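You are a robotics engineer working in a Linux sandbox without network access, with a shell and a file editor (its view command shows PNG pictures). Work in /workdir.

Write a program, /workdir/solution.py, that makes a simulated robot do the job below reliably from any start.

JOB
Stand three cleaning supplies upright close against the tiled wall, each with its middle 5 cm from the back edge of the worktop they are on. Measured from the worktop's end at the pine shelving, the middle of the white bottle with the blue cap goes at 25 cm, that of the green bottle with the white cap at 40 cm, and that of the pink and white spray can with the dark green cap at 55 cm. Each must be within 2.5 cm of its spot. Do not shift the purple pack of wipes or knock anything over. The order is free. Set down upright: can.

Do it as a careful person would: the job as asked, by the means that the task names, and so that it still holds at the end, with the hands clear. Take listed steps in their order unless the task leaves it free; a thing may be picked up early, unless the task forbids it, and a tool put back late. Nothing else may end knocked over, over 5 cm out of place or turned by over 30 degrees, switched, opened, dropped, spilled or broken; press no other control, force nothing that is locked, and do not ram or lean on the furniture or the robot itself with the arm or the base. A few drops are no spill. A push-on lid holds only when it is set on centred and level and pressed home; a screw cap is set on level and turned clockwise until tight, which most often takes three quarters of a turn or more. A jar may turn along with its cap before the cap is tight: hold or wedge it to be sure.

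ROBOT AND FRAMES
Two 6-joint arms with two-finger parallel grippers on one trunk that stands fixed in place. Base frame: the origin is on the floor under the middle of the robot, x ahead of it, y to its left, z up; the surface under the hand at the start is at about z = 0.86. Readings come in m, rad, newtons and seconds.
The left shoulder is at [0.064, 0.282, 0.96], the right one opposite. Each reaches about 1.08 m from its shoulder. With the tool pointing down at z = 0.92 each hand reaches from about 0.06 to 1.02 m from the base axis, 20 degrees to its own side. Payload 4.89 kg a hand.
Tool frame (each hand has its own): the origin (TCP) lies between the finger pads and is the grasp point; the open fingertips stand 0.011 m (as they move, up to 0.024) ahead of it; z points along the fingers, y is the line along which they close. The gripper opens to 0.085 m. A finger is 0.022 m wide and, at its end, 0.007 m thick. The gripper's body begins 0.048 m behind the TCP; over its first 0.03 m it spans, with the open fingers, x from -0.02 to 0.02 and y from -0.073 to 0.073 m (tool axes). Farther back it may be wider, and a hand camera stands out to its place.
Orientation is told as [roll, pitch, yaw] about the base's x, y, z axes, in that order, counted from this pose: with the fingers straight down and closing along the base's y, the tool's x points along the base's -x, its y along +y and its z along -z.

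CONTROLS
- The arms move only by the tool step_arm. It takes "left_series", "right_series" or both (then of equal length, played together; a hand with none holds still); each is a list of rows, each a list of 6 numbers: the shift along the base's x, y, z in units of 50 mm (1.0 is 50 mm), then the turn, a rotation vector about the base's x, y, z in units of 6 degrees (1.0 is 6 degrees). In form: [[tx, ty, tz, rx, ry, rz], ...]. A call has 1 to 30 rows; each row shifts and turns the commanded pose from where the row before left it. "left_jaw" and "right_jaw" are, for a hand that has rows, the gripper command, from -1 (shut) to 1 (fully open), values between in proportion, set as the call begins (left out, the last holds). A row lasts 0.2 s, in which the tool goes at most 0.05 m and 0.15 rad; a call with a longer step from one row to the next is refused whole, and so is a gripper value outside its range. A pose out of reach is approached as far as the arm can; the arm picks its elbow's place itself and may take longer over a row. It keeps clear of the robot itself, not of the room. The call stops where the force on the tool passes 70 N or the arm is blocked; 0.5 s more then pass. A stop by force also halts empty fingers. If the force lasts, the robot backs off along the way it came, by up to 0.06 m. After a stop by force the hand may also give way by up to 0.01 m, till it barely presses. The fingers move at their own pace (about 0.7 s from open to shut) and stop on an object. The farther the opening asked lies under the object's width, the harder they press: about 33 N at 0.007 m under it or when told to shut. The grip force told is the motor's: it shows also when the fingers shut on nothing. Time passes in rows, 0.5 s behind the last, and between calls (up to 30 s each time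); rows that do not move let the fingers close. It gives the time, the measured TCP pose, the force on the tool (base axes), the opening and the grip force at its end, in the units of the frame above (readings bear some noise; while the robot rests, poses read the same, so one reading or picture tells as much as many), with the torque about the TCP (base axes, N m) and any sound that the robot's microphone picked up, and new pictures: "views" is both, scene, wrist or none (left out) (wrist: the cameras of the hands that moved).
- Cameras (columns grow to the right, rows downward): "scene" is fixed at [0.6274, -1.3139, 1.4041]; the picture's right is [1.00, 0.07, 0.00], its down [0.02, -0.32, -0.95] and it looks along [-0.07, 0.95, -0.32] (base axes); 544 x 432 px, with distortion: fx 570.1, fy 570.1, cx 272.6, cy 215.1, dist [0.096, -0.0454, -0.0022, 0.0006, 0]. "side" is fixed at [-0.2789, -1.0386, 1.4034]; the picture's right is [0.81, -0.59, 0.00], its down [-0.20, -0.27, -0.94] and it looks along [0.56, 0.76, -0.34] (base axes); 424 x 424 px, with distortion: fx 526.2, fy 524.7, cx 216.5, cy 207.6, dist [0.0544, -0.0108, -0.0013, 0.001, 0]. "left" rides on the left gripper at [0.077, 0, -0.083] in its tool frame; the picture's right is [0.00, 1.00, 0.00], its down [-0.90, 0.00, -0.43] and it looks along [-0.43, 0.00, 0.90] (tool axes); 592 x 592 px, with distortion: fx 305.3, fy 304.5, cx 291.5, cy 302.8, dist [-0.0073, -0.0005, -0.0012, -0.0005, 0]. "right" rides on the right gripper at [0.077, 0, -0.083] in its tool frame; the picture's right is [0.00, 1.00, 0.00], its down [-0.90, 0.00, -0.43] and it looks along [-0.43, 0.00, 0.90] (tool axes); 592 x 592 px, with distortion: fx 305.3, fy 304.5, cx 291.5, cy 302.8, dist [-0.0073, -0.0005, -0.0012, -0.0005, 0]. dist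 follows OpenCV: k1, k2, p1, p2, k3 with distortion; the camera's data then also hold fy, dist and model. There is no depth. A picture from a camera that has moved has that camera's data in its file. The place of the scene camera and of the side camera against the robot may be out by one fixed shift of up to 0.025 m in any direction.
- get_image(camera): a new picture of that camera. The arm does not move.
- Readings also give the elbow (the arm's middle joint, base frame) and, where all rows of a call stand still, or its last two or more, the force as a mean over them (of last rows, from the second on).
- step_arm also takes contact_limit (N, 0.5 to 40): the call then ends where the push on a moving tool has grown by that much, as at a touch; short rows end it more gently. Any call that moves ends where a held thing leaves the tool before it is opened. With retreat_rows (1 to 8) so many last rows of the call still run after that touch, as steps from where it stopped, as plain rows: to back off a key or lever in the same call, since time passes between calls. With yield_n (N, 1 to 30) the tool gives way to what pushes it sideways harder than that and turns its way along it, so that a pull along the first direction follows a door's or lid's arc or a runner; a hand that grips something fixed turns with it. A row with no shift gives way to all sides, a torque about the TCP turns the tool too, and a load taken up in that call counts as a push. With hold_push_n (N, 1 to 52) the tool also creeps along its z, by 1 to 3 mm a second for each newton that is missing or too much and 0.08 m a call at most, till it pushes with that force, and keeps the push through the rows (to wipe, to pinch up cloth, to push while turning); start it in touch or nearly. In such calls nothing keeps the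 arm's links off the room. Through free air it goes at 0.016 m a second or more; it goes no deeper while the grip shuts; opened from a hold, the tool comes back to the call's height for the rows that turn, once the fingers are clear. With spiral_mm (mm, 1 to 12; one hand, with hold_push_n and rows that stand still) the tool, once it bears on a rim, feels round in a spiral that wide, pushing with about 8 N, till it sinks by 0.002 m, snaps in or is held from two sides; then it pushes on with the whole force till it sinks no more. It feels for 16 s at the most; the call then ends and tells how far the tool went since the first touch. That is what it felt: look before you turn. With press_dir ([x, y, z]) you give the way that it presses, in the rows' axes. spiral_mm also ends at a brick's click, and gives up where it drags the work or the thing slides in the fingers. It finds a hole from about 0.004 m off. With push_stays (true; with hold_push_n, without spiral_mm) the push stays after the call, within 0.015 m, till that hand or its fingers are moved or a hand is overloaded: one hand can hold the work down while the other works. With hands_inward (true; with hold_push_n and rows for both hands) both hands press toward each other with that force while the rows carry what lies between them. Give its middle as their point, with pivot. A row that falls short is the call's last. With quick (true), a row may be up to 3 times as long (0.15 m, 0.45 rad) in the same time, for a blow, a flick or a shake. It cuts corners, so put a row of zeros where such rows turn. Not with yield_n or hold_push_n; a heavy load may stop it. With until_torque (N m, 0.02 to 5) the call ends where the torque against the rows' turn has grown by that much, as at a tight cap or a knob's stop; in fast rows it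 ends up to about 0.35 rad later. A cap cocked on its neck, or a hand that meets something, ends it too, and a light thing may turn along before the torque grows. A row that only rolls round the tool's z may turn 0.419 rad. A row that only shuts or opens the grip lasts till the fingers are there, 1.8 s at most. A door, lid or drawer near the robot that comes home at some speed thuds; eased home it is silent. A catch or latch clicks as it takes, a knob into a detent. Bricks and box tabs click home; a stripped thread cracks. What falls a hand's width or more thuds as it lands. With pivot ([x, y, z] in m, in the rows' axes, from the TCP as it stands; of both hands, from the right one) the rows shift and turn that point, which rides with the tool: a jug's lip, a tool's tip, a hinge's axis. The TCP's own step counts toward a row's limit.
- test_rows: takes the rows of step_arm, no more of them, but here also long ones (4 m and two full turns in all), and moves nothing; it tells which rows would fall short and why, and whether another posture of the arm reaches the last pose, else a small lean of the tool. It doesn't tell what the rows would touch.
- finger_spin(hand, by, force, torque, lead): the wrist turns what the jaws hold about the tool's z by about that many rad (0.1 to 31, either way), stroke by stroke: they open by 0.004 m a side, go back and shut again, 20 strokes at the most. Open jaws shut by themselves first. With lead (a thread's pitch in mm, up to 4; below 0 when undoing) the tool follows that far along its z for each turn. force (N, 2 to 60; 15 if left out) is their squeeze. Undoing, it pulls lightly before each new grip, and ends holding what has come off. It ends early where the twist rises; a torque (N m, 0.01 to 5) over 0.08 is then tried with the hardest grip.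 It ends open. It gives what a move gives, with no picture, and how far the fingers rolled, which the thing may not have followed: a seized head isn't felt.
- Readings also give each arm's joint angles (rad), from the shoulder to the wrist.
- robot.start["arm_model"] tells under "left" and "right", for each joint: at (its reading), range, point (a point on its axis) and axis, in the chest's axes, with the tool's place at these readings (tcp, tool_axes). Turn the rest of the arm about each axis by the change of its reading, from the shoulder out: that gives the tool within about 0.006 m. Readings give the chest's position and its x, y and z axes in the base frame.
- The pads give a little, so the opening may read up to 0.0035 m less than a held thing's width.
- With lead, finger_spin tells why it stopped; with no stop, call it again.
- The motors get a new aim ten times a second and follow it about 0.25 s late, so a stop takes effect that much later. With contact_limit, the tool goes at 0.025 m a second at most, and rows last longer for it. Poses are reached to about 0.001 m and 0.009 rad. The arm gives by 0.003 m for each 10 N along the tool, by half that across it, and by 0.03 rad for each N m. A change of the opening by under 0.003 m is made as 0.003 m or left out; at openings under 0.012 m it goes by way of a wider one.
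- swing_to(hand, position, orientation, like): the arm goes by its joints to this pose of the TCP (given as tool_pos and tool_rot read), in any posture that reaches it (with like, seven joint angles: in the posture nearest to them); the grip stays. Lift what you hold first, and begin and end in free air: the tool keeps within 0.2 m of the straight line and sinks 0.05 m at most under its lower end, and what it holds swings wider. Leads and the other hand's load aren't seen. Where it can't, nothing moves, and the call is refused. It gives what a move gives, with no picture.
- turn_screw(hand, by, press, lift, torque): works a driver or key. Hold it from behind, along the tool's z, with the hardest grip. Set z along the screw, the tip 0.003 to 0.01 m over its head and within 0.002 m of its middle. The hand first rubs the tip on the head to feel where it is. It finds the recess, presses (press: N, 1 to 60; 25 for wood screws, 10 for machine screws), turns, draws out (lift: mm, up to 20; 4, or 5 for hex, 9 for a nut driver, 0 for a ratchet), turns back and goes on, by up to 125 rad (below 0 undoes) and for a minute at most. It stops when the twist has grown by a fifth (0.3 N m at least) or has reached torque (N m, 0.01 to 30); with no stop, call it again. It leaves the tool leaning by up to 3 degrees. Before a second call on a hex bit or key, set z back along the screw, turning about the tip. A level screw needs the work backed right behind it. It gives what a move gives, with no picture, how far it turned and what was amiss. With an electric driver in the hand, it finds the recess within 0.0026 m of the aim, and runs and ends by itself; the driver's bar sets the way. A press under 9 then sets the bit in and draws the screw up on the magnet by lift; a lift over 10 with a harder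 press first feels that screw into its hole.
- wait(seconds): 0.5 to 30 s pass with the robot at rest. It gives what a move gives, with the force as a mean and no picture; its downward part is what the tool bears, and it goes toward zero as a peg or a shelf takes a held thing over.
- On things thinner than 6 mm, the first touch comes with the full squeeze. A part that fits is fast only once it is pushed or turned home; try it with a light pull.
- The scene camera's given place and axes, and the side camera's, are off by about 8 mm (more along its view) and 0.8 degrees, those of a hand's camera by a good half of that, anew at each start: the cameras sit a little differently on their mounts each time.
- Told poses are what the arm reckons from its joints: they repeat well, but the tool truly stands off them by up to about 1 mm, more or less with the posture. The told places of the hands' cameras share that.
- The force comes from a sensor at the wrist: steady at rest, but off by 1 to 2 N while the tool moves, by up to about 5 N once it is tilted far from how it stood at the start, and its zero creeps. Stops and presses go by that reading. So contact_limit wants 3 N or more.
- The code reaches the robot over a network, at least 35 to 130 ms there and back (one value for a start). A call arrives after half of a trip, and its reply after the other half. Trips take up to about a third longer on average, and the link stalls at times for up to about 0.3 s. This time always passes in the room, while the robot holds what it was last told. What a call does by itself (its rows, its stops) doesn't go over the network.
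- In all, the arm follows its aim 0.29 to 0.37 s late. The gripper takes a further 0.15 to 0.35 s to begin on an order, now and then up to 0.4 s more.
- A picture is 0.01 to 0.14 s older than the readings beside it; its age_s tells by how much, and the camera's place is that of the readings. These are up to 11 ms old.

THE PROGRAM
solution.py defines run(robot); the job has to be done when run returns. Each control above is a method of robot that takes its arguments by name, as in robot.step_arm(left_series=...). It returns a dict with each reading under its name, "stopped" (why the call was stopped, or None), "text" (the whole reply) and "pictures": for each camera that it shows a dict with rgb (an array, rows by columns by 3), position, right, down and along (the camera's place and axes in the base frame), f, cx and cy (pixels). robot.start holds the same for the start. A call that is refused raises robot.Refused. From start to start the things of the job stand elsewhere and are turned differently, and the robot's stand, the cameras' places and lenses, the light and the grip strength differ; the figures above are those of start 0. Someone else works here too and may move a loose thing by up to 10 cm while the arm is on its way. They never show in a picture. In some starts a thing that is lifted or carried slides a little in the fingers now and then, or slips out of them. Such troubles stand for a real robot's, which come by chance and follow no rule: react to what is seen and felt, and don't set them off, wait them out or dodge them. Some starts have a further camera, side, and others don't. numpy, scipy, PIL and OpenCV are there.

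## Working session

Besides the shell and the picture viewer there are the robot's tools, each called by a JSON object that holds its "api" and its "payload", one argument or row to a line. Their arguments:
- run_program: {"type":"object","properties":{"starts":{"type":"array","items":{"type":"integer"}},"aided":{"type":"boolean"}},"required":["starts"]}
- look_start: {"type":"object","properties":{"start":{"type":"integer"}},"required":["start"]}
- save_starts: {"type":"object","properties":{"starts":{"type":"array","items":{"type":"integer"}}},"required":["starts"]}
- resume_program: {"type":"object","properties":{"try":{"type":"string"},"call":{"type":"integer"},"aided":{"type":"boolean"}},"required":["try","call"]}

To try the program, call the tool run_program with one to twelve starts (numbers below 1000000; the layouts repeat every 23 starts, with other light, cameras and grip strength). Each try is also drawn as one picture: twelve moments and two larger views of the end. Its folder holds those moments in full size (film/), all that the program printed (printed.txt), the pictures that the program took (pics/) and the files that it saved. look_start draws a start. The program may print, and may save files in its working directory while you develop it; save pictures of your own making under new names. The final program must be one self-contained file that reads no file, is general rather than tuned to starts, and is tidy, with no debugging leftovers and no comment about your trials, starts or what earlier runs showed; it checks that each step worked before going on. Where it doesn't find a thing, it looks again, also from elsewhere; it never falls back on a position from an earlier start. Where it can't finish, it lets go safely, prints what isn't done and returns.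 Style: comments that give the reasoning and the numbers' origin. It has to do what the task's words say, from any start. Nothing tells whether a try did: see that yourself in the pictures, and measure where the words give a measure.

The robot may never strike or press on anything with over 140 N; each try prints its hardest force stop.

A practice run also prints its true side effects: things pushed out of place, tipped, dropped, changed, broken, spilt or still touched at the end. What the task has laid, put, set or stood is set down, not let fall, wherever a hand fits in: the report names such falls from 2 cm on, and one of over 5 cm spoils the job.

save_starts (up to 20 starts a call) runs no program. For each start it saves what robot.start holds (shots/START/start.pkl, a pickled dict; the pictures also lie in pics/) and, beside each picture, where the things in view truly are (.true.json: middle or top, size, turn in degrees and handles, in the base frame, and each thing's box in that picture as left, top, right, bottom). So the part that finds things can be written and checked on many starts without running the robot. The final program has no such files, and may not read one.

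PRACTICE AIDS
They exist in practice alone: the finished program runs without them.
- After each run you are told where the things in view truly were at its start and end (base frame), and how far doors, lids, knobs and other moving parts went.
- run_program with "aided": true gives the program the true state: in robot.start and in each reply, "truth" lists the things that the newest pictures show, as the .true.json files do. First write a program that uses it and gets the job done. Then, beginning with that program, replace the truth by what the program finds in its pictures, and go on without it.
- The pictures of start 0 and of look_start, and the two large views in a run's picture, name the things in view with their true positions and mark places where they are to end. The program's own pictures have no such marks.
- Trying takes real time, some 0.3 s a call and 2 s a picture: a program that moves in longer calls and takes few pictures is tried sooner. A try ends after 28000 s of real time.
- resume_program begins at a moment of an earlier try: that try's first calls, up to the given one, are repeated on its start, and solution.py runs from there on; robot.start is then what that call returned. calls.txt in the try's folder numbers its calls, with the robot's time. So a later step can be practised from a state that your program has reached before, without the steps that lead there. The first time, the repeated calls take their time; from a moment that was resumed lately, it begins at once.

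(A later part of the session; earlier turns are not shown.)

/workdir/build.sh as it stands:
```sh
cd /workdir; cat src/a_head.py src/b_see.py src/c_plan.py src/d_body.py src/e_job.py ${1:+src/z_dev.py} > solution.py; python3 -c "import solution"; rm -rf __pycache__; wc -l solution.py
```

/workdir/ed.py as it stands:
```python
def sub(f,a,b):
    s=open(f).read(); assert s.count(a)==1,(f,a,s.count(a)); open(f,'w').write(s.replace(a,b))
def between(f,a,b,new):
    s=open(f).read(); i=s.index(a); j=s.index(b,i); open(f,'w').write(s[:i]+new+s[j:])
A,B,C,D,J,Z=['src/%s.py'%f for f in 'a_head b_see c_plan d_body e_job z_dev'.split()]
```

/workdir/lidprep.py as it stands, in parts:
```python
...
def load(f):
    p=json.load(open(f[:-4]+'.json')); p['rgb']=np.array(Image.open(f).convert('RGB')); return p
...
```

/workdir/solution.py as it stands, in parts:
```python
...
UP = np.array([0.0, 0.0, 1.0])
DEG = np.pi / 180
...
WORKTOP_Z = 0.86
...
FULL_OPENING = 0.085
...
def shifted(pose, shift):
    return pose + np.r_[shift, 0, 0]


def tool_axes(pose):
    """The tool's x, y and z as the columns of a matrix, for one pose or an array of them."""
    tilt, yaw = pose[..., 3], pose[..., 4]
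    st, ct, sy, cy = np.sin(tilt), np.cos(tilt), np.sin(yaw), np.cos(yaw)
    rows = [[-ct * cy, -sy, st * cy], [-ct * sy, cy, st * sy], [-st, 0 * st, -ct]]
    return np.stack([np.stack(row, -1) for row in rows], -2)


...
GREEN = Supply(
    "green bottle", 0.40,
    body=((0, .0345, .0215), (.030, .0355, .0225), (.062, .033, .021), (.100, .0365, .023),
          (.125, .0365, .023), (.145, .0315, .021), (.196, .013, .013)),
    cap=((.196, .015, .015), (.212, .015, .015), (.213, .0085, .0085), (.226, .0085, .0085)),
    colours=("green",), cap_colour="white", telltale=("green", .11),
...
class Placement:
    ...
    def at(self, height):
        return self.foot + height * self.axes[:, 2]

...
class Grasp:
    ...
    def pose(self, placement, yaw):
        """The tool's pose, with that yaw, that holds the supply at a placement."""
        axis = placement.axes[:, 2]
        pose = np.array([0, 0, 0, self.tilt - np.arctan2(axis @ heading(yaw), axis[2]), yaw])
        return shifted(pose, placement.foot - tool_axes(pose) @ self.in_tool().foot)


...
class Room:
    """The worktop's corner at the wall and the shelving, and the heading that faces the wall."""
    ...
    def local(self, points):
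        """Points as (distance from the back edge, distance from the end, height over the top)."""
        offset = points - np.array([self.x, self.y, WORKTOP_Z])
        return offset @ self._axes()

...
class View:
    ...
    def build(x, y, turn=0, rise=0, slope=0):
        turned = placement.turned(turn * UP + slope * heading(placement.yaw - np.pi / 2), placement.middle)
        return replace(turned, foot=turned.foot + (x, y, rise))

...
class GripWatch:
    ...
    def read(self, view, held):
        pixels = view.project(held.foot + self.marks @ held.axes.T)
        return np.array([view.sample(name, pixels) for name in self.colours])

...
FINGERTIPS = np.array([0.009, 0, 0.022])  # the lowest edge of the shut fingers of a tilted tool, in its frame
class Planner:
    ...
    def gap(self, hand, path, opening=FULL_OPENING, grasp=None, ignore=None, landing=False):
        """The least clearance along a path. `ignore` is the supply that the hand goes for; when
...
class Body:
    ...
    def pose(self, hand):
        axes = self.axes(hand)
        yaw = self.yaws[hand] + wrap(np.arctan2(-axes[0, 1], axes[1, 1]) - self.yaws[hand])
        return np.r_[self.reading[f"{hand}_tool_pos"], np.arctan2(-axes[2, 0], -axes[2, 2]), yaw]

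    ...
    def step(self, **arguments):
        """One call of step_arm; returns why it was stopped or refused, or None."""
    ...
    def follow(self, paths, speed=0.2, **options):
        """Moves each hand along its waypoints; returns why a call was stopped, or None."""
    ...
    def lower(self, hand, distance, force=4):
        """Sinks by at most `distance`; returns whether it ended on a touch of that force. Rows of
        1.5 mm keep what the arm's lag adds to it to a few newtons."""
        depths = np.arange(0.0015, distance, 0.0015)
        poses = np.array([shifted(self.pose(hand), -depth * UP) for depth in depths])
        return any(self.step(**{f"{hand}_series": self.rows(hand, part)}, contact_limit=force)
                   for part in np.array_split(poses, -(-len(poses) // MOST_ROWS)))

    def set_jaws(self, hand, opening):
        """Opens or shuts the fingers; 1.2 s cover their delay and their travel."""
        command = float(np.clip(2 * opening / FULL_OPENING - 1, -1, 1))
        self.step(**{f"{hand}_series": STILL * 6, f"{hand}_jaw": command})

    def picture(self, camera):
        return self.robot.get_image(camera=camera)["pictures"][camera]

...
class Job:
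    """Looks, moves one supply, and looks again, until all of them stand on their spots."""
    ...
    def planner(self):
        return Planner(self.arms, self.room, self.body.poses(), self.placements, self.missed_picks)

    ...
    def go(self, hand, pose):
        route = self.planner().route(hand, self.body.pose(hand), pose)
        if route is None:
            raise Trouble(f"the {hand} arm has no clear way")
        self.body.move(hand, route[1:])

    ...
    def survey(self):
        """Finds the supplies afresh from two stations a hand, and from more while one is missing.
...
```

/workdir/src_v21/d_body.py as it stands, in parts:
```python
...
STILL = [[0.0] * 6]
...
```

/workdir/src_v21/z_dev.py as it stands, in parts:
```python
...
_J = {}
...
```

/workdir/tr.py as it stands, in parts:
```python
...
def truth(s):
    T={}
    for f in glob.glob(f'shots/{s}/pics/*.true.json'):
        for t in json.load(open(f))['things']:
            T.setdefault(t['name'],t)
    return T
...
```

```bash
cd /workdir && cat src/z_dev.py src/z_lidtest.py lidprep.py mkforce.py; cat tlie.py; cat /tmp/poses.py; cat /tmp/mont.py; ls runs | tail -40; sed -n 45,62p src/e_job.py
```

```text
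# ---- development logging (not part of the final program) ----
import sys, pickle, time
_LOG = []
def _note(*a): _LOG.append(' '.join(map(str, a)))
_perform, _look, _survey, _follow, _step, _run, _slid, _refit = Job.perform, Job.look, Job.survey, Body.follow, Body.step, run, GripWatch.has_slid, refit
_J = {}
def perform(self, t):
    g = t.grasp
    print('%s %s h%d t%d w%d yaw %d op%d ->%s %s' % (g.supply.name[:5], t.hand[0], g.height*1e3, g.tilt/DEG, g.across_wide, t.entry[-1][4]/DEG, t.opening*1e3, self.room.local(t.goal.foot)[:2].round(2), '' if t.goal.upright else 'DRAG' if t.dragged else 'lying'))
    p = self.placements[g.supply]
    if not p.upright: print('  lies', self.room.local(p.middle).round(3), int(p.yaw/DEG), 'E'*int(p.on_edge), int(np.arcsin(p.axes[2,2])/DEG))
    _note('PERFORM', g, t.hand)
    _perform(self, t)
def survey(self):
    _survey(self)
    _note('SURVEY', len(self.views), [(s.name[:5], p.at(.1).round(3).tolist(), int(p.yaw/DEG), p.upright, 'E'*int(p.on_edge), int(np.arcsin(min(p.axes[2,2],1))/DEG), round(float(likeness(self.views, p)), 2)) for s, p in self.placements.items()])
    if len(self.views) > 6: print('survey views', len(self.views), [s.name[:5] for s in self.placements])
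def step(self, **k):
    r = _step(self, **k); h = 'left' if 'left_series' in k else 'right'
    _note('  step', h[0], 't=%.1f' % self.reading['clock'], self.pose(h).round(3).tolist(), 'w', self.opening(h), 'F', self.reading[h+'_ft_force'], {a: b for a, b in k.items() if 'series' not in a}, r or '')
    if r and k.get('contact_limit') != 4: print('  stop t=%.0f' % self.reading['clock'], r[:70])
    return r
def has_slid(self, view, pose):
    r = _slid(self, view, pose); g = self.grasp
    _note('  watch', r, round(g.height, 3), round(g.back, 3), round(g.tilt/DEG))
    if r: print('  slid h%d b%d t%d' % (g.height*1e3, g.back*1e3, g.tilt/DEG))
    return r
_picture = Body.picture
_PICS = []
def picture(self, camera):
    p = _picture(self, camera); _note('  picture', len(_PICS), camera)
    _PICS.append(dict(hand=camera, pic=p, pose=self.pose(camera), opening=self.opening(camera), clock=self.reading['clock']))
    return p
_bear = Job.take_bearings
def take_bearings(self):
    _J['job'] = self; _bear(self); _note('ROOM', self.room, self.mounts); print('room %.3f %.3f %.1f' % (self.room.x, self.room.y, self.room.yaw/DEG))
def refit(views, placement, *a, **k):
    r = _refit(views, placement, *a, **k)
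    if sys._getframe(1).f_code.co_name == 'reach_for': _note('  refit', r.at(.1).round(4).tolist(), int(r.yaw/DEG), len(views), round(float(likeness(views, r)), 2))
    return r
Job.perform, Job.survey, Body.step, GripWatch.has_slid, Body.picture, Job.take_bearings = perform, survey, step, has_slid, picture, take_bearings
_ARM_MODEL = {'left': {'at': [0.12689, -0.03142, 0.0, 1.43414, 1.40202, 1.5708, 0.12497], 'range': [[-2.96706, 2.96706], [-1.65806, 1.95477], [0.0, 0.0], [0.03491, 2.86234], [-1.15192, 4.76475], [-2.96706, 2.96706], [-3.05433, 3.05433]], 'point': [[0.06, 0.42, 0.0], [0.0425, 0.2831, 0.0], [0.0425, 0.2831, 0.0], [0.0459, 0.4147, 0.4248], [0.4293, 0.3659, 0.4904], [0.4132, 0.2399, 0.4904], [0.5123, 0.2272, 0.3903]], 'axis': [[0.0, 0.0, -1.0], [0.1265, 0.992, 0.0], [0.0, 0.0, 0.0], [0.1265, 0.992, 0.0], [-0.1265, -0.992, 0.0], [0.992, -0.1265, -0.0008], [0.0008, -0.0001, 1.0]], 'slides': [False, False, False, False, False, False, False], 'tcp': [0.5122, 0.2273, 0.2482], 'tool_axes': [[-1.0, 0.0018, 0.0008], [0.0018, 1.0, 0.0001], [-0.0008, 0.0001, -1.0]]}, 'right': {'at': [0.36984, -0.01937, 0.0, 1.43745, 1.41843, 1.5701, 0.36792], 'range': [[-2.96706, 2.96706], [-1.65806, 1.95477], [0.0, 0.0], [0.03491, 2.86234], [-1.15192, 4.76475], [-2.96706, 2.96706], [-3.05433, 3.05433]], 'point': [[0.06, -0.42, 0.0], [0.0101, -0.2913, 0.0], [0.0101, -0.2913, 0.0], [0.0498, -0.4165, 0.4249], [0.411, -0.2764, 0.4846], [0.3651, -0.158, 0.4846], [0.4584, -0.1218, 0.3846]], 'axis': [[0.0, 0.0, 1.0], [-0.3614, 0.9324, 0.0], [0.0, 0.0, 0.0], [-0.3614, 0.9324, 0.0], [0.3614, -0.9324, 0.0], [-0.9324, -0.3614, -0.0005], [0.0002, 0.0008, -1.0]], 'slides': [False, False, False, False, False, False, False], 'tcp': [0.4584, -0.1217, 0.2426], 'tool_axes': [[-1.0, -0.0019, -0.0002],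 [-0.0019, 1.0, 0.0008], [0.0002, 0.0008, -1.0]]}}
_lid_angle = lid_angle
def lid_angle(views, bottle):
    a = _lid_angle(views, bottle)
    if a or len(views) == 1: print('  lid %d from %d views' % (round(a/DEG), len(views)))
    return a
_lower = Body.lower
def lower(self, hand, distance, force=4):
    z = self.pose(hand)[2]; r = _lower(self, hand, distance, force)
    if force > 4 or self.opening(hand) < .005: print('  press', force, r, 'z %.4f -> %.4f' % (z, self.pose(hand)[2]), 'clicks', self.clicks)
    return r
Body.lower = lower
def run(robot):
    robot.start.setdefault('arm_model', _ARM_MODEL)
    t0 = time.time()
    try: _run(robot)
    finally:
        j = _J['job']; print('clock %.0f real %.0f pics %d' % (j.body.reading['clock'], time.time()-t0, len(_PICS)))
        open('log.txt', 'w').write('\n'.join(_LOG)+'\n')
        pickle.dump(dict(pics=_PICS, room=j.room and (j.room.x, j.room.y, j.room.yaw), mounts=j.mounts), open('pics.pkl', 'wb'))


def run(robot):
    robot.start.setdefault('arm_model', _ARM_MODEL)
    job = Job(robot); b = job.body; h = 'left'; A = np.array
    job.room = Room(0.99274, 0.44359, -0.00128)
    job.mounts = {'left': (A([0.00044603, -0.00215649, -0.0017099]), A([-0.00063591, 0.0009568, -0.00138229])), 'right': (A([-0.00235235, -0.00096194, -0.00521038]), A([0.00340298, -0.00438104, -0.00682509]))}
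    over = np.array([0.937, 0.196, 1.159, 0.611, 0.0]); job.go(h, over); b.picture(h); b.set_jaws(h, 0)
    def at(y, z):  # y: from the axis toward the tab
        p = np.r_[0.937, 0.1935 - y, WORKTOP_Z + z, over[3:]]
        return shifted(p, -tool_axes(p) @ FINGERTIPS)
    def tab(a, off): return at(-.019 + .0435*np.cos(a*DEG) - .005*np.sin(a*DEG) + off, .204 + .0435*np.sin(a*DEG) + .005*np.cos(a*DEG) - .014)
    b.follow({h: [at(.035, .275), tab(20, .016)]}, .1)
    b.follow({h: [tab(a, .004) for a in range(20, TARGET + 1, 5)]}, .01)
    b.follow({h: [tab(TARGET, .025), at(.03, .275), over]}, .05)
    b.set_jaws(h, FULL_OPENING); b.picture(h)
    job.visit(PARKED)
    job.survey()
    while job.advance():
        job.survey()
    job.report()
TARGET = 70
"""offline: per run, the mounts, room and the white bottle's last finding, from the saved pictures"""
import sys,glob,json,pickle,os
import numpy as np
from PIL import Image
for f in 'a_head b_see c_plan d_body e_job'.split(): exec(open(f'/workdir/src/{f}.py').read())
def load(f):
    p=json.load(open(f[:-4]+'.json')); p['rgb']=np.array(Image.open(f).convert('RGB')); return p
CAM=np.array([[0,1,0],[-0.90,0,-0.43],[-0.43,0,0.90]]).T; CAM/=np.linalg.norm(CAM,axis=0)
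def tool_of(v):
    axes=v.axes@CAM.T; return v.position-axes@np.array([0.077,0,-0.083]),axes
def hand_of(f): return f[:-4].split('_')[-1]
def pics(run): return [f for f in sorted(glob.glob(run+'/pics/*.png')) if hand_of(f) in HANDS and '/000_' not in f]
if __name__=='__main__':
    for run in sys.argv[1:]:
        if os.path.exists(run+'/prep.pkl'): continue
        fs=pics(run); mounts={}; allv=[]
        for h in HANDS:
            vs=[View.of(load(f),.085) for f in fs if hand_of(f)==h][:2] if 0 else [View.of(load(f),.085) for f in [f for f in fs if hand_of(f)==h][:2]]
            mounts[h]=find_mount(vs,[tool_of(v) for v in vs]); allv+=[v.remounted(*mounts[h]) for v in vs]
        room=find_room(allv)
        vs=[View.of(load(f),.085).remounted(*mounts[hand_of(f)]) for f in fs[-4:]]
        p,s=find(vs,WHITE,room) if room else (None,0)
        pickle.dump((mounts,room and (room.x,room.y,room.yaw),p and (p.foot,p.axes)),open(run+'/prep.pkl','wb'))
        print(run,room and round(room.off_spot(p),4),round(s,2),flush=True)
import sys,pickle,numpy as np
m,room,_=pickle.load(open(f'runs/{sys.argv[1]}/prep.pkl','rb'))
print('''

def run(robot):
    global lid_angle
    robot.start.setdefault('arm_model', _ARM_MODEL)
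    job = Job(robot); job.room = Room(*%r)
    job.mounts = {h: tuple(map(np.array, m)) for h, m in %r.items()}
    job.survey(); real = lid_angle
    for a in (30, -30):
        lid_angle = lambda views, bottle: a * DEG
        print(job.planner().lid_stand(job.placements[WHITE], a * DEG))
        job.shut_lid(); lid_angle = real
        job.survey(); job.report()
'''%([float(x) for x in room],{h:[a.tolist() for a in v] for h,v in m.items()}))
"""offline: can a supply that lies at a random place be brought to its spot?  tlie.py first last"""
import sys,time
src=''.join(open('src/%s.py'%f).read() for f in 'a_head b_see c_plan d_body e_job'.split())
src=src.replace("        return min(AMPLE_GAP, *gaps)","        self.last=np.round(gaps,3)\n        return min(AMPLE_GAP, *gaps)").replace("            return min(room.min(), -0.001)","            self.last=('reach',room.min().round(3),room.argmin(),len(room),np.abs(np.diff(angles, axis=0)).max(initial=0).round(2))\n            return min(room.min(), -0.001)")
exec(src)
np.set_printoptions(linewidth=200,suppress=True,legacy='1.25')
from tr import *; from ds import true_placement
class R: pass
def spot(j,u): return j.spots(Placement.standing(u,0,0,0))[0]
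def case(k):
    rng=np.random.default_rng(abs(k)); s=int(rng.integers(23))
    if k==-1: s=0
    if k==-9: s=9
    if k==-116: s=1
    if k==-119: s=4
    T=truth(s); w=T['kitchen unit worktop']['top']; r=R(); r.start=start(s)
    j=Job(r); j.room=Room(w[0]+.4,w[1]+.65,0); j.placements={u:true_placement(globals(),u,T) for u in SUPPLIES}
    j.body.poses=lambda:dict(PARKED); j.wipes=np.array(T['pack of floor wipes']['centre'])
    if k==-9: return j,GREEN,s
    if k==-116:
        j.placements[GREEN]=Placement.lying(GREEN,.774,.19,-14*DEG); return j,GREEN,s
    if k==-119:
        j.placements[GREEN]=Placement.standing(GREEN,1.003,-.054,-77*DEG); j.placements[WHITE]=Placement.lying(WHITE,.917,-.074,-42*DEG); return j,WHITE,s
    if k==-1:
        j.placements[GREEN]=spot(j,GREEN); j.placements[WHITE]=Placement.lying(WHITE,.787,-.045,-121*DEG); return j,WHITE,s
    u=SUPPLIES[rng.integers(3)]
    for v in SUPPLIES:
        if rng.random()<.5 or not j.placements[v].upright: j.placements[v]=spot(j,v)
    while True:
        p=Placement.lying(u,*j.room.point(rng.uniform(.06,.75),rng.uniform(.12,.72))[:2],rng.uniform(-np.pi,np.pi)); sp=p.spheres(); loc=with_radii(j.room.local(sp[:,:3]),sp[:,3])
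        if min(sphere_gap(sp,j.placements[v].spheres()) for v in SUPPLIES if v is not u)>0 and min(box_gap(loc,*b) for b in Planner.SOLIDS)>0: break
    j.placements[u]=p; return j,u,s
def case2(k):
    if k<1000: return case(k)
    for n in range(1000):
        j,u,s=case((k-1000)*1000+n)
        d,a,_=j.room.local(j.placements[u].middle)
        if d<.33 and .2<a<.58: return j,u,s
def stub(j):
    def bare(views,placement,leaving):
        sp=placement.spheres()*[1,1,0,1]+[0,0,0,.04]; loc=j.room.local(sp[:,:3])
        return (loc[:,0]+sp[:,3]).max()<.8 and (loc[:,1]-sp[:,3]).min()>0 and (loc[:,0]-sp[:,3]).min()>min(0,j.room.local(leaving.spheres()[:,:3])[:,0].min()-.045) and sphere_gap(sp,np.r_[j.wipes[:2],0,.1])>0 and all(sphere_gap(p.spheres()*[1,1,0,1],sp)>-.02 for p in j.placements.values() if p.supply is not leaving.supply)
    globals()['is_bare']=bare
if __name__=='__main__':
  ks=range(int(sys.argv[1]),int(sys.argv[2])) if sys.argv[1]!='k' else map(int,sys.argv[2:])
  for k in ks:
    j,u,s=case2(k); stub(j); p=j.placements[u]; t0=time.time(); out=[]
    head='%d L%d bk%.2f %s d%.2f a%.2f y%d others %s:'%(k,s,j.room.x,u.name[:5],*j.room.local(p.at(.11))[:2],p.yaw/DEG,[v.name[0] for v in SUPPLIES if j.room.off_spot(j.placements[v])<.02])
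    for n in range(8):
        t=j.next_transfer()
        if not t: break
        g=t.grasp; d=np.linalg.norm((j.placements[g.supply].middle-t.goal.middle)[:2]); j.placements[g.supply]=t.goal
        out.append('%s%s(h%d t%d%s)%s'%(g.supply.name[0],t.hand[0].upper(),g.height*1e3,g.tilt/DEG,'' if g.firm else ' W','' if j.room.off_spot(t.goal)<.02 else '>%s%.2f'%('DRAG' if t.dragged else 'up' if t.goal.upright else 'lie',d)))
        if j.room.off_spot(j.placements[u])<.02: break
    print('ok  ' if j.room.off_spot(j.placements[u])<.02 else 'FAIL',head,*out,'%.0fs'%(time.time()-t0),flush=True)
import sys; sys.path.insert(0,'/workdir')
from lidprep import *
run=sys.argv[1]; room=Room(float(sys.argv[2]),float(sys.argv[3]),0)
out=[]
for f in pics(run):
    p=json.load(open(f[:-4]+'.json'))
    class V: position=np.array(p['position']); axes=np.column_stack([p[k] for k in('right','down','along')])
    t,a=tool_of(V); l=room.local(t)
    if l[2]<.39: out.append('%s d%.2f a%.2f h%.2f t%d y%d'%(os.path.basename(f)[:-4],*l,np.degrees(np.arctan2(-a[2,0],-a[2,2])),np.degrees(np.arctan2(-a[0,1],a[1,1]))))
print(' | '.join(out))
import sys
from PIL import Image, ImageDraw
d=sys.argv[1]; out=sys.argv[2]; names=sys.argv[3:]
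n=len(names); c=4; r=(n+c-1)//c; s=440
M=Image.new('RGB',(c*s,r*s))
for i,nm in enumerate(names):
    im=Image.open(f'{d}/pics/{nm}.png').convert('RGB').resize((s,s))
    ImageDraw.Draw(im).text((5,5),nm,fill=(255,0,0))
    M.paste(im,((i%c)*s,(i//c)*s))
M.save(out)
019_start209
019_start210
019_start212
019_start216
019_start219
019_start220
020_start1003
020_start1017
020_start12345
020_start2026
020_start210
020_start3001
020_start31415
020_start4242
020_start5150
020_start65444
020_start7777
020_start99994
021_start1017
022_start1017
023_start1017
024_start1017
025_start1017
026_start1017
027_start1017
028_start1017
029_start65444
030_start65444
031_start8101
031_start8206
031_start8311
031_start8416
031_start8521
031_start8626
031_start8731
031_start8836
031_start8941
031_start9046
031_start9151
031_start9256
    def go(self, hand, pose):
        route = self.planner().route(hand, self.body.pose(hand), pose)
        if route is None:
            raise Trouble(f"the {hand} arm has no clear way")
        self.body.move(hand, route[1:])

    def visit(self, poses):
        """Brings the empty hands to their poses, and returns those that got there."""
        arrived = []
        for hand, pose in poses.items():
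            with suppress(Trouble):
                self.go(hand, pose)
                arrived.append(hand)
        return arrived

    def over_worktop(self, left=0.23, right=0.62):
        """Stations that look down on the back of the worktop, that far from its end."""
        return stations(*((*self.room.point(0.42, along, 0.40), 22) for along in (left, right)))
```

```bash
cd /workdir && for r in 8311 9256 8521 8206; do echo == $r; cat runs/031_start$r/printed.txt; ls runs/031_start$r; done; tail -5 runs/031_start9256/calls.txt; head -60 runs/031_start8311/calls.txt
```

```text
== 8311
The green bottle needs another try: it slipped out of the fingers.
The white bottle needs another try: it slipped out of the fingers.
The white bottle needs another try: it slipped out of the fingers.
Not done: the white bottle lies on its side.
Not done: the green bottle lies on its side.
Done: the spray can stands 2 mm from its spot.
calls.txt
film
film.png
pics
printed.txt
solution.py
== 9256
The spray can needs another try: it slipped out of the fingers.
The white bottle needs another try: it slipped out of the fingers.
The white bottle needs another try: it slipped out of the fingers.
Done: the white bottle stands 2 mm from its spot.
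Not done: the green bottle lies on its side.
Not done: the spray can lies on its side.
calls.txt
film
film.png
pics
printed.txt
solution.py
== 8521
The spray can needs another try: it slipped out of the fingers.
The white bottle needs another try: it slipped out of the fingers.
The white bottle needs another try: it slipped out of the fingers.
Done: the white bottle stands 2 mm from its spot.
Done: the green bottle stands 4 mm from its spot.
Done: the spray can stands 1 mm from its spot.
calls.txt
film
film.png
pics
printed.txt
solution.py
== 8206
The spray can needs another try: it slipped out of the fingers.
The white bottle needs another try: it slipped out of the fingers.
Done: the white bottle stands 2 mm from its spot.
Done: the green bottle stands 1 mm from its spot.
Done: the spray can stands 3 mm from its spot.
calls.txt
film
film.png
pics
printed.txt
solution.py
226 555.1 s step_arm
227 555.2 s get_image
228 555.4 s get_image
229 562.7 s step_arm
230 565.0 s step_arm
1 2.0 s step_arm
2 4.7 s step_arm
3 4.8 s get_image
4 5.0 s get_image
5 8.4 s step_arm
6 11.4 s step_arm
7 11.4 s get_image
8 13.1 s get_image
9 17.4 s step_arm
10 19.0 s step_arm
11 19.1 s get_image
12 19.2 s get_image
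13 22.2 s step_arm
14 25.1 s step_arm
15 25.2 s get_image
16 25.3 s get_image
17 32.6 s step_arm
18 34.7 s step_arm
19 41.9 s step_arm
20 42.0 s get_image
21 46.5 s step_arm
22 46.6 s get_image
23 51.1 s step_arm
24 53.7 s step_arm
25 53.7 s get_image
26 55.4 s step_arm
27 55.5 s get_image
28 58.3 s step_arm
29 58.4 s get_image
30 61.7 s step_arm
31 61.7 s get_image
32 65.2 s step_arm
33 65.2 s get_image
34 68.2 s step_arm
35 70.1 s step_arm
36 72.3 s step_arm
37 77.4 s step_arm
38 80.2 s step_arm
39 83.9 s step_arm
40 87.3 s step_arm
41 87.3 s get_image
42 87.4 s get_image
43 90.4 s step_arm
44 93.4 s step_arm
45 93.4 s get_image
46 93.5 s get_image
47 100.5 s step_arm
48 102.6 s step_arm
49 110.7 s step_arm
50 110.8 s get_image
51 114.6 s step_arm
52 114.6 s get_image
53 118.5 s step_arm
54 121.0 s step_arm
55 121.1 s get_image
56 122.8 s step_arm
57 122.8 s get_image
58 125.5 s step_arm
59 125.5 s get_image
60 128.8 s step_arm
```

View /tmp/m5.png

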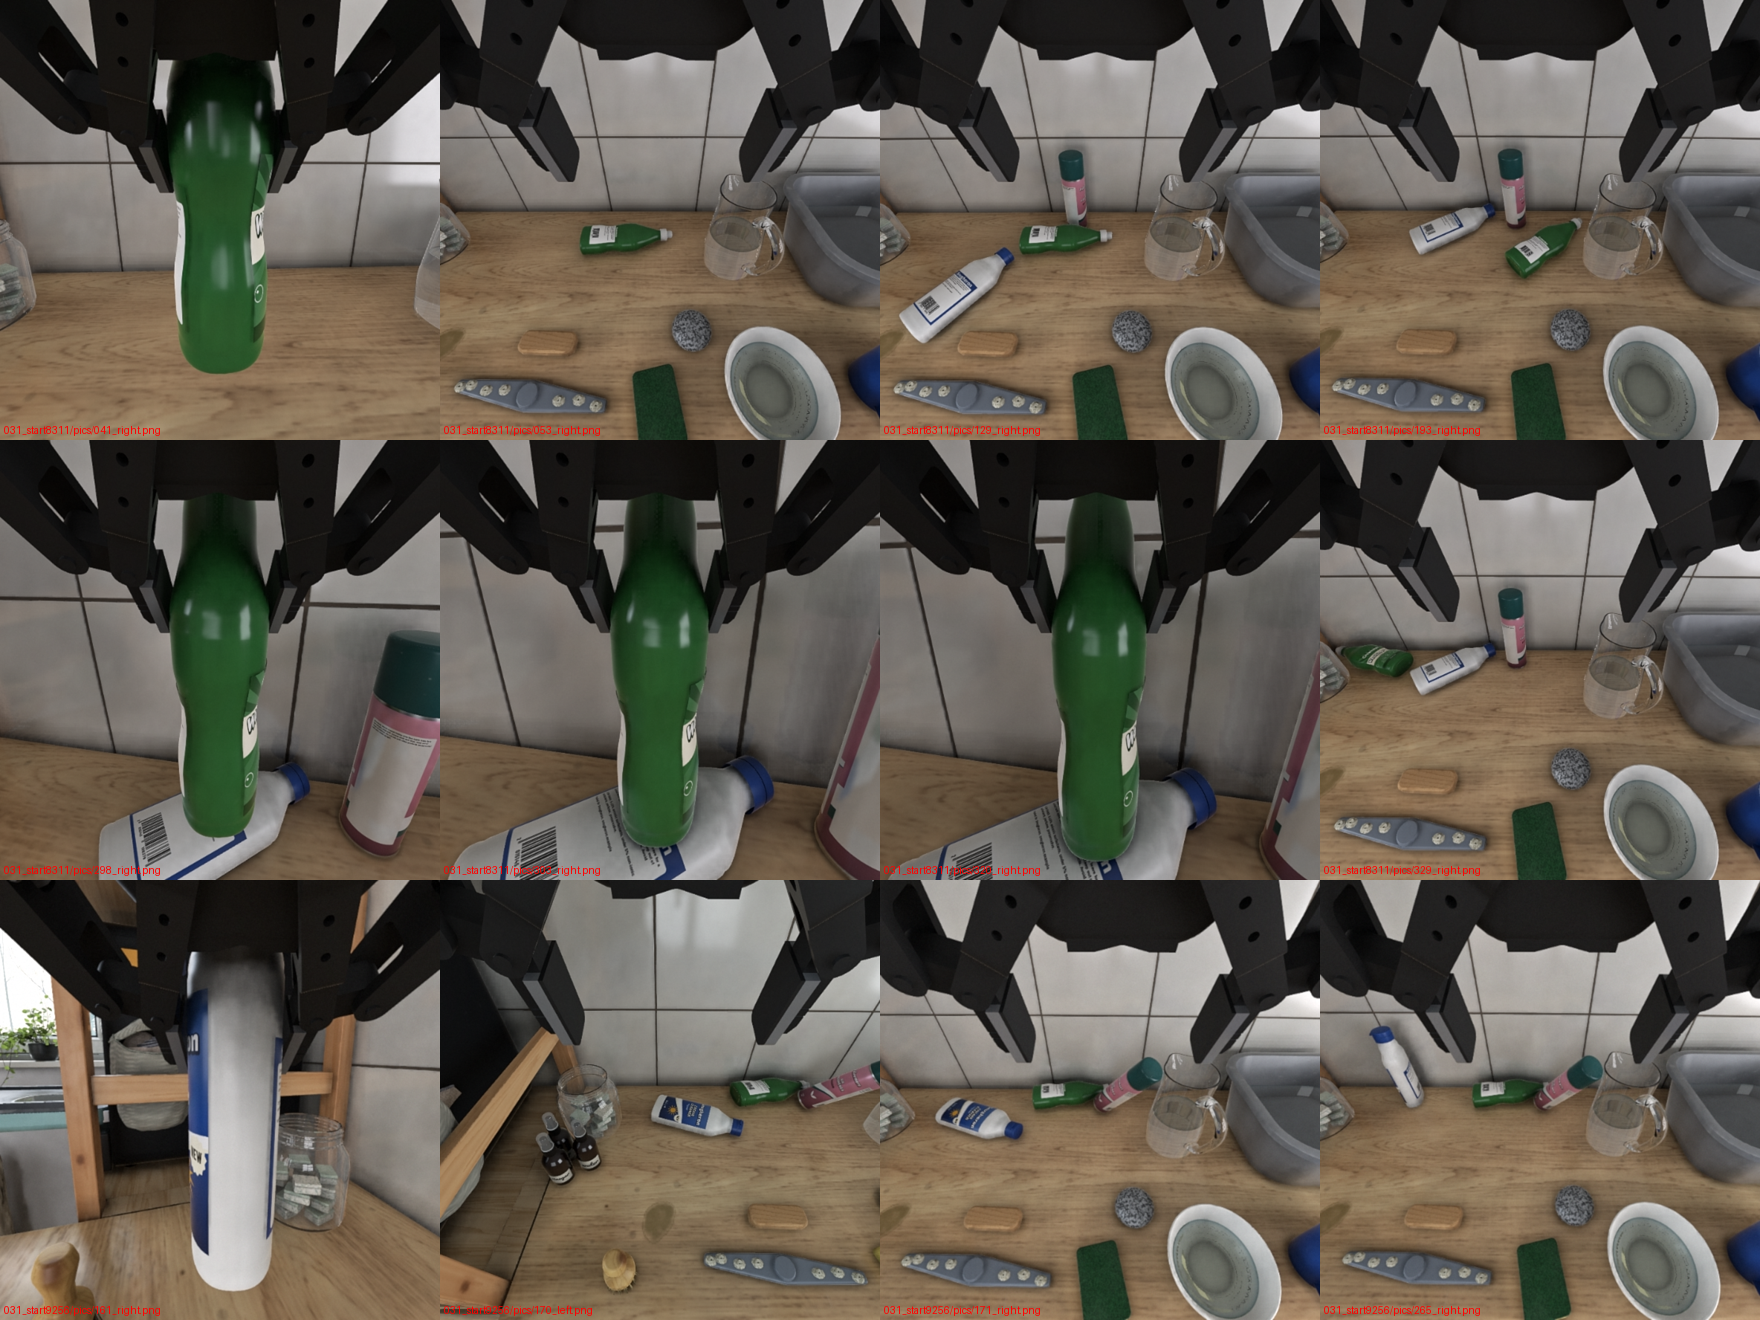

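```bash
cd /workdir && python3 lidprep.py runs/031_start8311 runs/031_start9256 && python3 - <<'E'
import pickle
for r in ('8311','9256'):
    print(pickle.load(open(f'/workdir/runs/031_start{r}/prep.pkl','rb'))[:2])
E
cat tr.py; cat > /tmp/clut.py <<'E'
import sys; sys.path.insert(0,'/workdir')
import numpy as np
from tr import *
rows={}
for s in range(23):
    T=truth(s); w=T['kitchen unit worktop']['top']; X,Y=w[0]+.4,w[1]+.65
    for n,t in T.items():
        c=t.get('centre') or t.get('top')
        if c is None: continue
        d,a=X-c[0],Y-c[1]
        if 0<d<.82 and 0<a<1.3 and .85<c[2]<1.2: rows.setdefault(n,[]).append((d,a,c[2]-.86,*t['size']))
    print(s, round(X,3), round(Y,3), end=' | ')
print()
for n,r in rows.items():
    r=np.array(r); print('%-32s n%2d depth %.2f-%.2f along %.2f-%.2f size'%(n,len(r),r[:,0].min(),r[:,0].max(),r[:,1].min(),r[:,1].max()), r[:,3:].mean(0).round(3))
E
python3 /tmp/clut.py
```

```text
runs/031_start8311 inf 0.33
runs/031_start9256 0.0025 0.42
({'left': (array([-1.52159289e-05, -1.62958903e-03,  5.58373271e-04]), array([0.0012487 , 0.00015304, 0.00078139])), 'right': (array([-0.00189517,  0.00472038,  0.00032081]), array([-0.01173657, -0.00328955, -0.00074391]))}, (np.float64(1.041065791431366), np.float64(0.34430926571936227), np.float64(-0.0012940906072749748)))
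({'left': (array([ 0.00288525, -0.00257545,  0.00564329]), array([ 0.00408278, -0.00556068,  0.00414679])), 'right': (array([ 0.005394  ,  0.0046435 , -0.00398767]), array([ 0.00019563,  0.00051468, -0.00545262]))}, (np.float64(0.9918928441210867), np.float64(0.3964881760312794), np.float64(-0.0003151596718152448)))
import json,glob,pickle,numpy as np
def truth(s):
    T={}
    for f in glob.glob(f'shots/{s}/pics/*.true.json'):
        for t in json.load(open(f))['things']:
            T.setdefault(t['name'],t)
    return T
def start(s): return pickle.load(open(f'shots/{s}/start.pkl','rb'))Traceback (most recent call last):
  File "/tmp/clut.py", line 11, in <module>
    if 0<d<.82 and 0<a<1.3 and .85<c[2]<1.2: rows.setdefault(n,[]).append((d,a,c[2]-.86,*t['size']))
                                                                                         ~^^^^^^^^
KeyError: 'size'
```

```bash
cd /workdir && python3 -c "
from tr import *
T=truth(0)
for n,t in list(T.items())[:6]: print(t)
"; sed -i "s/\*t\['size'\]/*(list(t.get('size',t.get('box_size',[0,0,0])))+[0,0,0])[:3]/" /tmp/clut.py; python3 /tmp/clut.py
```

```text
{'name': 'cream cleaner', 'centre': [0.537, 0.163, 0.963], 'size': [0.08, 0.046, 0.205], 'yaw': 0.0, 'tilt': 0, 'foot_top_z': [0.86, 1.065], 'box': [182, 148, 207, 219]}
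{'name': 'kitchen unit worktop', 'top': [0.591, -0.253, 0.86], 'size': [1.292, 0.776], 'yaw': -90.0}
{'name': 'washing-up liquid', 'centre': [0.321, 0.037, 0.972], 'size': [0.078, 0.05, 0.225], 'yaw': 0.0, 'tilt': 0, 'foot_top_z': [0.86, 1.085], 'box': [138, 160, 167, 251]}
{'name': 'air freshener can', 'centre': [0.447, -0.073, 0.957], 'size': [0.057, 0.057, 0.195], 'yaw': 23.0, 'tilt': 0, 'foot_top_z': [0.86, 1.055], 'box': [207, 188, 230, 253]}
{'name': 'pack of floor wipes', 'centre': [0.311, -0.351, 0.886], 'size': [0.215, 0.112, 0.053], 'yaw': 109.0, 'tilt': 0, 'foot_top_z': [0.86, 0.913], 'box': [189, 272, 310, 333]}
{'name': 'cream cleaner flip lid', 'centre': [0.537, 0.163, 1.07], 'handles': [[0.537, 0.141, 1.067]], 'moves': 'turns', 'axis': [-1.0, 0.0, 0.0], 'pivot': [0.537, 0.183, 1.067], 'now': -0.0, 'shut_open': [0.0, 150.0], 'box': [188, 142, 202, 149]}
0 0.991 0.397 | 1 0.991 0.397 | 2 0.991 0.397 | 3 0.991 0.447 | 4 1.041 0.347 | 5 0.991 0.447 | 6 0.991 0.397 | 7 0.991 0.397 | 8 1.041 0.347 | 9 1.041 0.347 | 10 0.991 0.397 | 11 0.991 0.397 | 12 1.041 0.447 | 13 0.991 0.597 | 14 0.991 0.347 | 15 0.991 0.347 | 16 1.041 0.447 | 17 0.991 0.347 | 18 1.041 0.347 | 19 0.991 0.397 | 20 0.991 0.447 | 21 0.991 0.347 | 22 0.991 0.447 | 
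cream cleaner                    n22 depth 0.42-0.76 along 0.02-0.48 size [0.08  0.046 0.205]
kitchen unit worktop             n23 depth 0.40-0.40 along 0.65-0.65 size [1.292 0.776 0.   ]
washing-up liquid                n23 depth 0.19-0.77 along 0.10-0.68 size [0.078 0.05  0.225]
air freshener can                n23 depth 0.53-0.76 along 0.15-0.85 size [0.057 0.057 0.195]
pack of floor wipes              n23 depth 0.61-0.74 along 0.52-1.15 size [0.215 0.112 0.053]
cream cleaner flip lid           n22 depth 0.42-0.76 along 0.02-0.48 size [0. 0. 0.]
steel scourer                    n15 depth 0.35-0.35 along 0.68-0.68 size [0. 0. 0.]
vinegar bowl                     n15 depth 0.44-0.44 along 0.79-0.79 size [0.15  0.148 0.068]
vinegar mister button            n13 depth 0.29-0.29 along 0.03-0.03 size [0. 0. 0.]
vinegar mister cap               n16 depth 0.29-0.29 along 0.03-0.03 size [0.022 0.022 0.029]
sponge                           n21 depth 0.46-0.46 along 0.62-0.62 size [0. 0. 0.]
wooden scrubbing brush           n23 depth 0.45-0.45 along 0.17-0.17 size [0.049 0.048 0.094]
water mister button              n12 depth 0.26-0.26 along 0.08-0.08 size [0. 0. 0.]
water mister cap                 n13 depth 0.26-0.26 along 0.08-0.08 size [0.022 0.022 0.029]
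lid                              n23 depth 0.53-0.76 along 0.15-0.85 size [0.057 0.057 0.052]
soap mister button               n 3 depth 0.24-0.24 along 0.02-0.02 size [0. 0. 0.]
nail brush                       n14 depth 0.38-0.38 along 0.43-0.43 size [0.095 0.036 0.034]
spray arm                        n12 depth 0.45-0.45 along 0.42-0.42 size [0.244 0.04  0.017]
mug                              n 2 depth 0.45-0.45 along 0.96-0.96 size [0.116 0.078 0.095]
water jug                        n 5 depth 0.21-0.21 along 0.79-0.79 size [0.175 0.119 0.21 ]
soap mister cap                  n 2 depth 0.24-0.24 along 0.02-0.02 size [0.022 0.022 0.029]
vinegar mister                   n 1 depth 0.29-0.29 along 0.03-0.03 size [0.046 0.046 0.111]
```

```bash
cd /workdir && cat > mktest.py <<'E'
"""mktest.py <run with prep.pkl> <file with def test(job)>: dev build with the bearings injected"""
import sys,pickle,os
m,room,_=pickle.load(open(f'runs/{sys.argv[1]}/prep.pkl','rb'))
os.system('sh build.sh dev')
open('solution.py','a').write('\n\n'+open(sys.argv[2]).read()+'''

def _run(robot):
    job = _J['job'] = Job(robot); job.room = Room(*%r)
    job.mounts = {h: tuple(map(np.array, m)) for h, m in %r.items()}
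    test(job)
'''%([float(x) for x in room],{h:[a.tolist() for a in v] for h,v in m.items()}))
E
cat > src/z_rake1.py <<'E'
def test(job):
    job.survey(); b = job.body; room = job.room
    p = job.placements[GREEN]; print('lies', room.local(p.middle).round(3), p.yaw/DEG)
    h = 'right'
    for force in (8,):
        top = p.at(.10); top[2] = WORKTOP_Z + .046
        on = np.r_[top, 45*DEG, 0]; on = shifted(on, -tool_axes(on) @ FINGERTIPS)
        over = shifted(on, (-.03, 0, .15))
        print('gap', job.planner().gap(h, [over, on], 0, ignore=GREEN, landing=True))
        job.go(h, over); b.picture(h); b.set_jaws(h, 0)
        b.follow({h: [shifted(on, .015*UP)]}, .1)
        print(b.lower(h, .03, 4), b.pose(h) - on, b.reading[h+'_ft_force'])
        print(b.lower(h, .03, force), b.pose(h) - on, b.reading[h+'_ft_force'])
        b.picture(h)
        for k in range(3):
            r = b.step(**{h+'_series': [[-.1, 0, 0, 0, 0, 0]]*8})
            print(r, (b.pose(h) - on).round(4), b.reading[h+'_ft_force']); b.picture(h)
        b.follow({h: [shifted(b.pose(h), .15*UP)]}, .1); b.set_jaws(h, FULL_OPENING)
        job.survey(); p = job.placements[GREEN]; print('lies', room.local(p.middle).round(3), p.yaw/DEG)
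E
python3 mktest.py 031_start8311 src/z_rake1.py
```

```text
1590 solution.py
```

{"api": "resume_program", "payload": {
  "try": "031_start8311",
  "call": 46
}}

```text
start 8311: the program ran to its end; ended at 165 s after 35 calls; force stops 0; side effects: washing up liquid tipped; washing up liquid was dropped, not set down; picture: runs/032_start8311/film.png
truly, at the start (base frame, m): cream cleaner middle [0.299, 0.132, 0.963], turned 0.0 degrees; kitchen unit worktop top [0.641, -0.303, 0.86], turned -90.0 degrees; washing-up liquid middle [0.275, -0.101, 0.972], turned 0.0 degrees; air freshener can middle [0.456, -0.501, 0.957], turned -52.0 degrees; pack of floor wipes middle [0.34, -0.675, 0.886], turned -10.0 degrees; lid middle [0.456, -0.501, 1.05], turned -52.0 degrees; wooden scrubbing brush middle [0.59, 0.18, 0.907], turned 0.0 degrees; cream cleaner flip lid middle [0.299, 0.132, 1.07], turned to -0.0 degrees (shut 0.0, open 150.0); vinegar bowl middle [0.6, -0.44, 0.894], turned 0.0 degrees; sponge middle [0.58, -0.27, 0.876]; spray arm middle [0.595, -0.07, 0.868], turned 84.0 degrees; water mister cap middle [0.784, 0.271, 0.978], turned -70.0 degrees; nail brush middle [0.665, -0.08, 0.877], turned 88.0 degrees; steel scourer middle [0.69, -0.33, 0.877]; towel roll middle [0.666, 0.43, 1.051]; water mister middle [0.784, 0.271, 0.915], turned -70.0 degrees
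truly, at the end (base frame, m): cream cleaner middle [0.299, 0.132, 0.963], turned 0.0 degrees; kitchen unit worktop top [0.641, -0.303, 0.86], turned -90.0 degrees; washing-up liquid middle [0.911, -0.19, 0.885], turned 5.0 degrees; air freshener can middle [0.456, -0.501, 0.957], turned -52.0 degrees; pack of floor wipes middle [0.34, -0.675, 0.886], turned -10.0 degrees; cream cleaner flip lid middle [0.299, 0.132, 1.07], turned to -0.0 degrees (shut 0.0, open 150.0); lid middle [0.456, -0.501, 1.05], turned -52.0 degrees
truly, parts that move: cream cleaner flip lid turns from 0 (shut) to 150 (open) degrees: -0 at the start, -0 to -0 on the way, -0 at the end; top kitchen unit drawer slides from 0 (shut) to 655 (open) mm: 0 at the start, 0 to 0 on the way, 0 at the end; water mister button slides from 0 (shut) to 4 (open) mm: -0 at the start, -0 to -0 on the way, -0 at the end; vinegar mister button slides from 0 (shut) to 4 (open) mm: -0 at the start, -0 to -0 on the way, -0 at the end; soap mister button slides from 0 (shut) to 4 (open) mm: -0 at the start, -0 to -0 on the way, -0 at the end
lies [0.127 0.535 0.023] -84.67108816426317
gap -0.02670817702627287
  press 4 True z 0.9429 -> 0.9338 clicks 0
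True [ 0.00022806  0.00021932  0.00587969 -0.00039816  0.004     ] [1.0, 0.2, 4.0]
  stop t=130 stopped in row 5 (right hand): the force on the tool changed by as muc
  press 8 True z 0.9338 -> 0.9337 clicks 0
True [2.80566696e-05 2.19317291e-04 5.77968978e-03 6.60283652e-03
 1.57647998e-03] [1.4, 0.1, 4.1]
None [-0.0402 -0.0002  0.0052 -0.0014  0.0048] [1.2, 0.1, 2.5]
None [-0.0801 -0.0004  0.005  -0.0014  0.0028] [1.2, -0.3, 2.5]
None [-1.195e-01 -1.000e-04  5.900e-03 -1.400e-03  4.800e-03] [0.9, 0.4, 2.4]
lies [0.128 0.535 0.023] -85.0051083969686
clock 165 real 90 pics 13
```

```bash
cd /workdir && python3 - <<'E'
from ed import *
f='src/z_rake1.py'
sub(f,"        print(b.lower(h, .03, force), b.pose(h) - on, b.reading[h+'_ft_force'])\n","        print(b.step(**{h+'_series': STILL*8}, hold_push_n=force, press_dir=[0,0,-1]), (b.pose(h) - on).round(4), b.reading[h+'_ft_force'], b.reading['text'][:400])\n")
sub(f,"0, 0, 0, 0, 0]]*8})","0, 0, 0, 0, 0]]*8}, hold_push_n=force, press_dir=[0,0,-1])")
sub(f,"(8,)","(12,)")
E
python3 mktest.py 031_start8311 src/z_rake1.py
```

```text
1590 solution.py
```

{"api": "resume_program", "payload": {
  "try": "031_start8311",
  "call": 46
}}

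```text
start 8311: the program ran to its end; ended at 165 s after 35 calls; force stops 0; side effects: washing up liquid tipped; picture: runs/033_start8311/film.png
truly, at the start (base frame, m): cream cleaner middle [0.299, 0.132, 0.963], turned 0.0 degrees; kitchen unit worktop top [0.641, -0.303, 0.86], turned -90.0 degrees; washing-up liquid middle [0.275, -0.101, 0.972], turned 0.0 degrees; air freshener can middle [0.456, -0.501, 0.957], turned -52.0 degrees; pack of floor wipes middle [0.34, -0.675, 0.886], turned -10.0 degrees; lid middle [0.456, -0.501, 1.05], turned -52.0 degrees; wooden scrubbing brush middle [0.59, 0.18, 0.907], turned 0.0 degrees; cream cleaner flip lid middle [0.299, 0.132, 1.07], turned to -0.0 degrees (shut 0.0, open 150.0); vinegar bowl middle [0.6, -0.44, 0.894], turned 0.0 degrees; sponge middle [0.58, -0.27, 0.876]; spray arm middle [0.595, -0.07, 0.868], turned 84.0 degrees; water mister cap middle [0.784, 0.271, 0.978], turned -70.0 degrees; nail brush middle [0.665, -0.08, 0.877], turned 88.0 degrees; steel scourer middle [0.69, -0.33, 0.877]; towel roll middle [0.666, 0.43, 1.051]; water mister middle [0.784, 0.271, 0.915], turned -70.0 degrees
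truly, at the end (base frame, m): cream cleaner middle [0.299, 0.132, 0.963], turned 0.0 degrees; kitchen unit worktop top [0.641, -0.303, 0.86], turned -90.0 degrees; washing-up liquid middle [0.793, -0.19, 0.885], turned 5.0 degrees; air freshener can middle [0.456, -0.501, 0.957], turned -52.0 degrees; pack of floor wipes middle [0.34, -0.675, 0.886], turned -10.0 degrees; cream cleaner flip lid middle [0.299, 0.132, 1.07], turned to -0.0 degrees (shut 0.0, open 150.0); lid middle [0.456, -0.501, 1.05], turned -52.0 degrees
truly, parts that move: cream cleaner flip lid turns from 0 (shut) to 150 (open) degrees: -0 at the start, -0 to -0 on the way, -0 at the end; water mister button slides from 0 (shut) to 4 (open) mm: -0 at the start, -0 to -0 on the way, -0 at the end; vinegar mister button slides from 0 (shut) to 4 (open) mm: -0 at the start, -0 to -0 on the way, -0 at the end; soap mister button slides from 0 (shut) to 4 (open) mm: -0 at the start, -0 to -0 on the way, -0 at the end; top kitchen unit drawer slides from 0 (shut) to 655 (open) mm: 0 at the start, 0 to 0 on the way, 0 at the end
lies [0.127 0.535 0.023] -84.82481776919383
gap -0.02696094926533323
  press 4 True z 0.9427 -> 0.9337 clicks 0
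True [-0.00052118  0.00020525  0.00577969 -0.00039416 -0.00482731] [1.3, 0.0, 3.7]
None [-0.0007  0.0002  0.0056  0.0066 -0.0048] [1.2, -0.1, 11.3] clock: 130.4
left_tool_pos: [0.2695, 0.3298, 1.4198]
left_tool_rot: [0.0, -0.005, -0.002]
left_ft_force: [-0.4, 0.0, 0.3]
left_mean force: [-0.24, -0.08, 0.33]
left_wrist_torque: [-0.01, -0.09, -0.04]
left_gripper_width: 0.0851
left_gripper_force: 0.0
left_joint angles: [-0.223, -0.384, 0.0, 1.054, 0.674, 1.569, -0.225]
left_elbow: [-0.094, 0.3779, 1.354]
right_tool_pos: [0.9021, -0.1774, 0.9335]

None [-0.0392  0.0006  0.0057  0.0106 -0.0034] [3.7, -0.1, 10.9]
None [-0.0792  0.      0.0056  0.0106 -0.0054] [3.3, 0.8, 11.7]
None [-1.192e-01  1.000e-04  5.700e-03  1.060e-02 -6.900e-03] [3.8, -0.5, 12.4]
lies [0.246 0.535 0.023] -84.70917783441868
clock 165 real 91 pics 13
```

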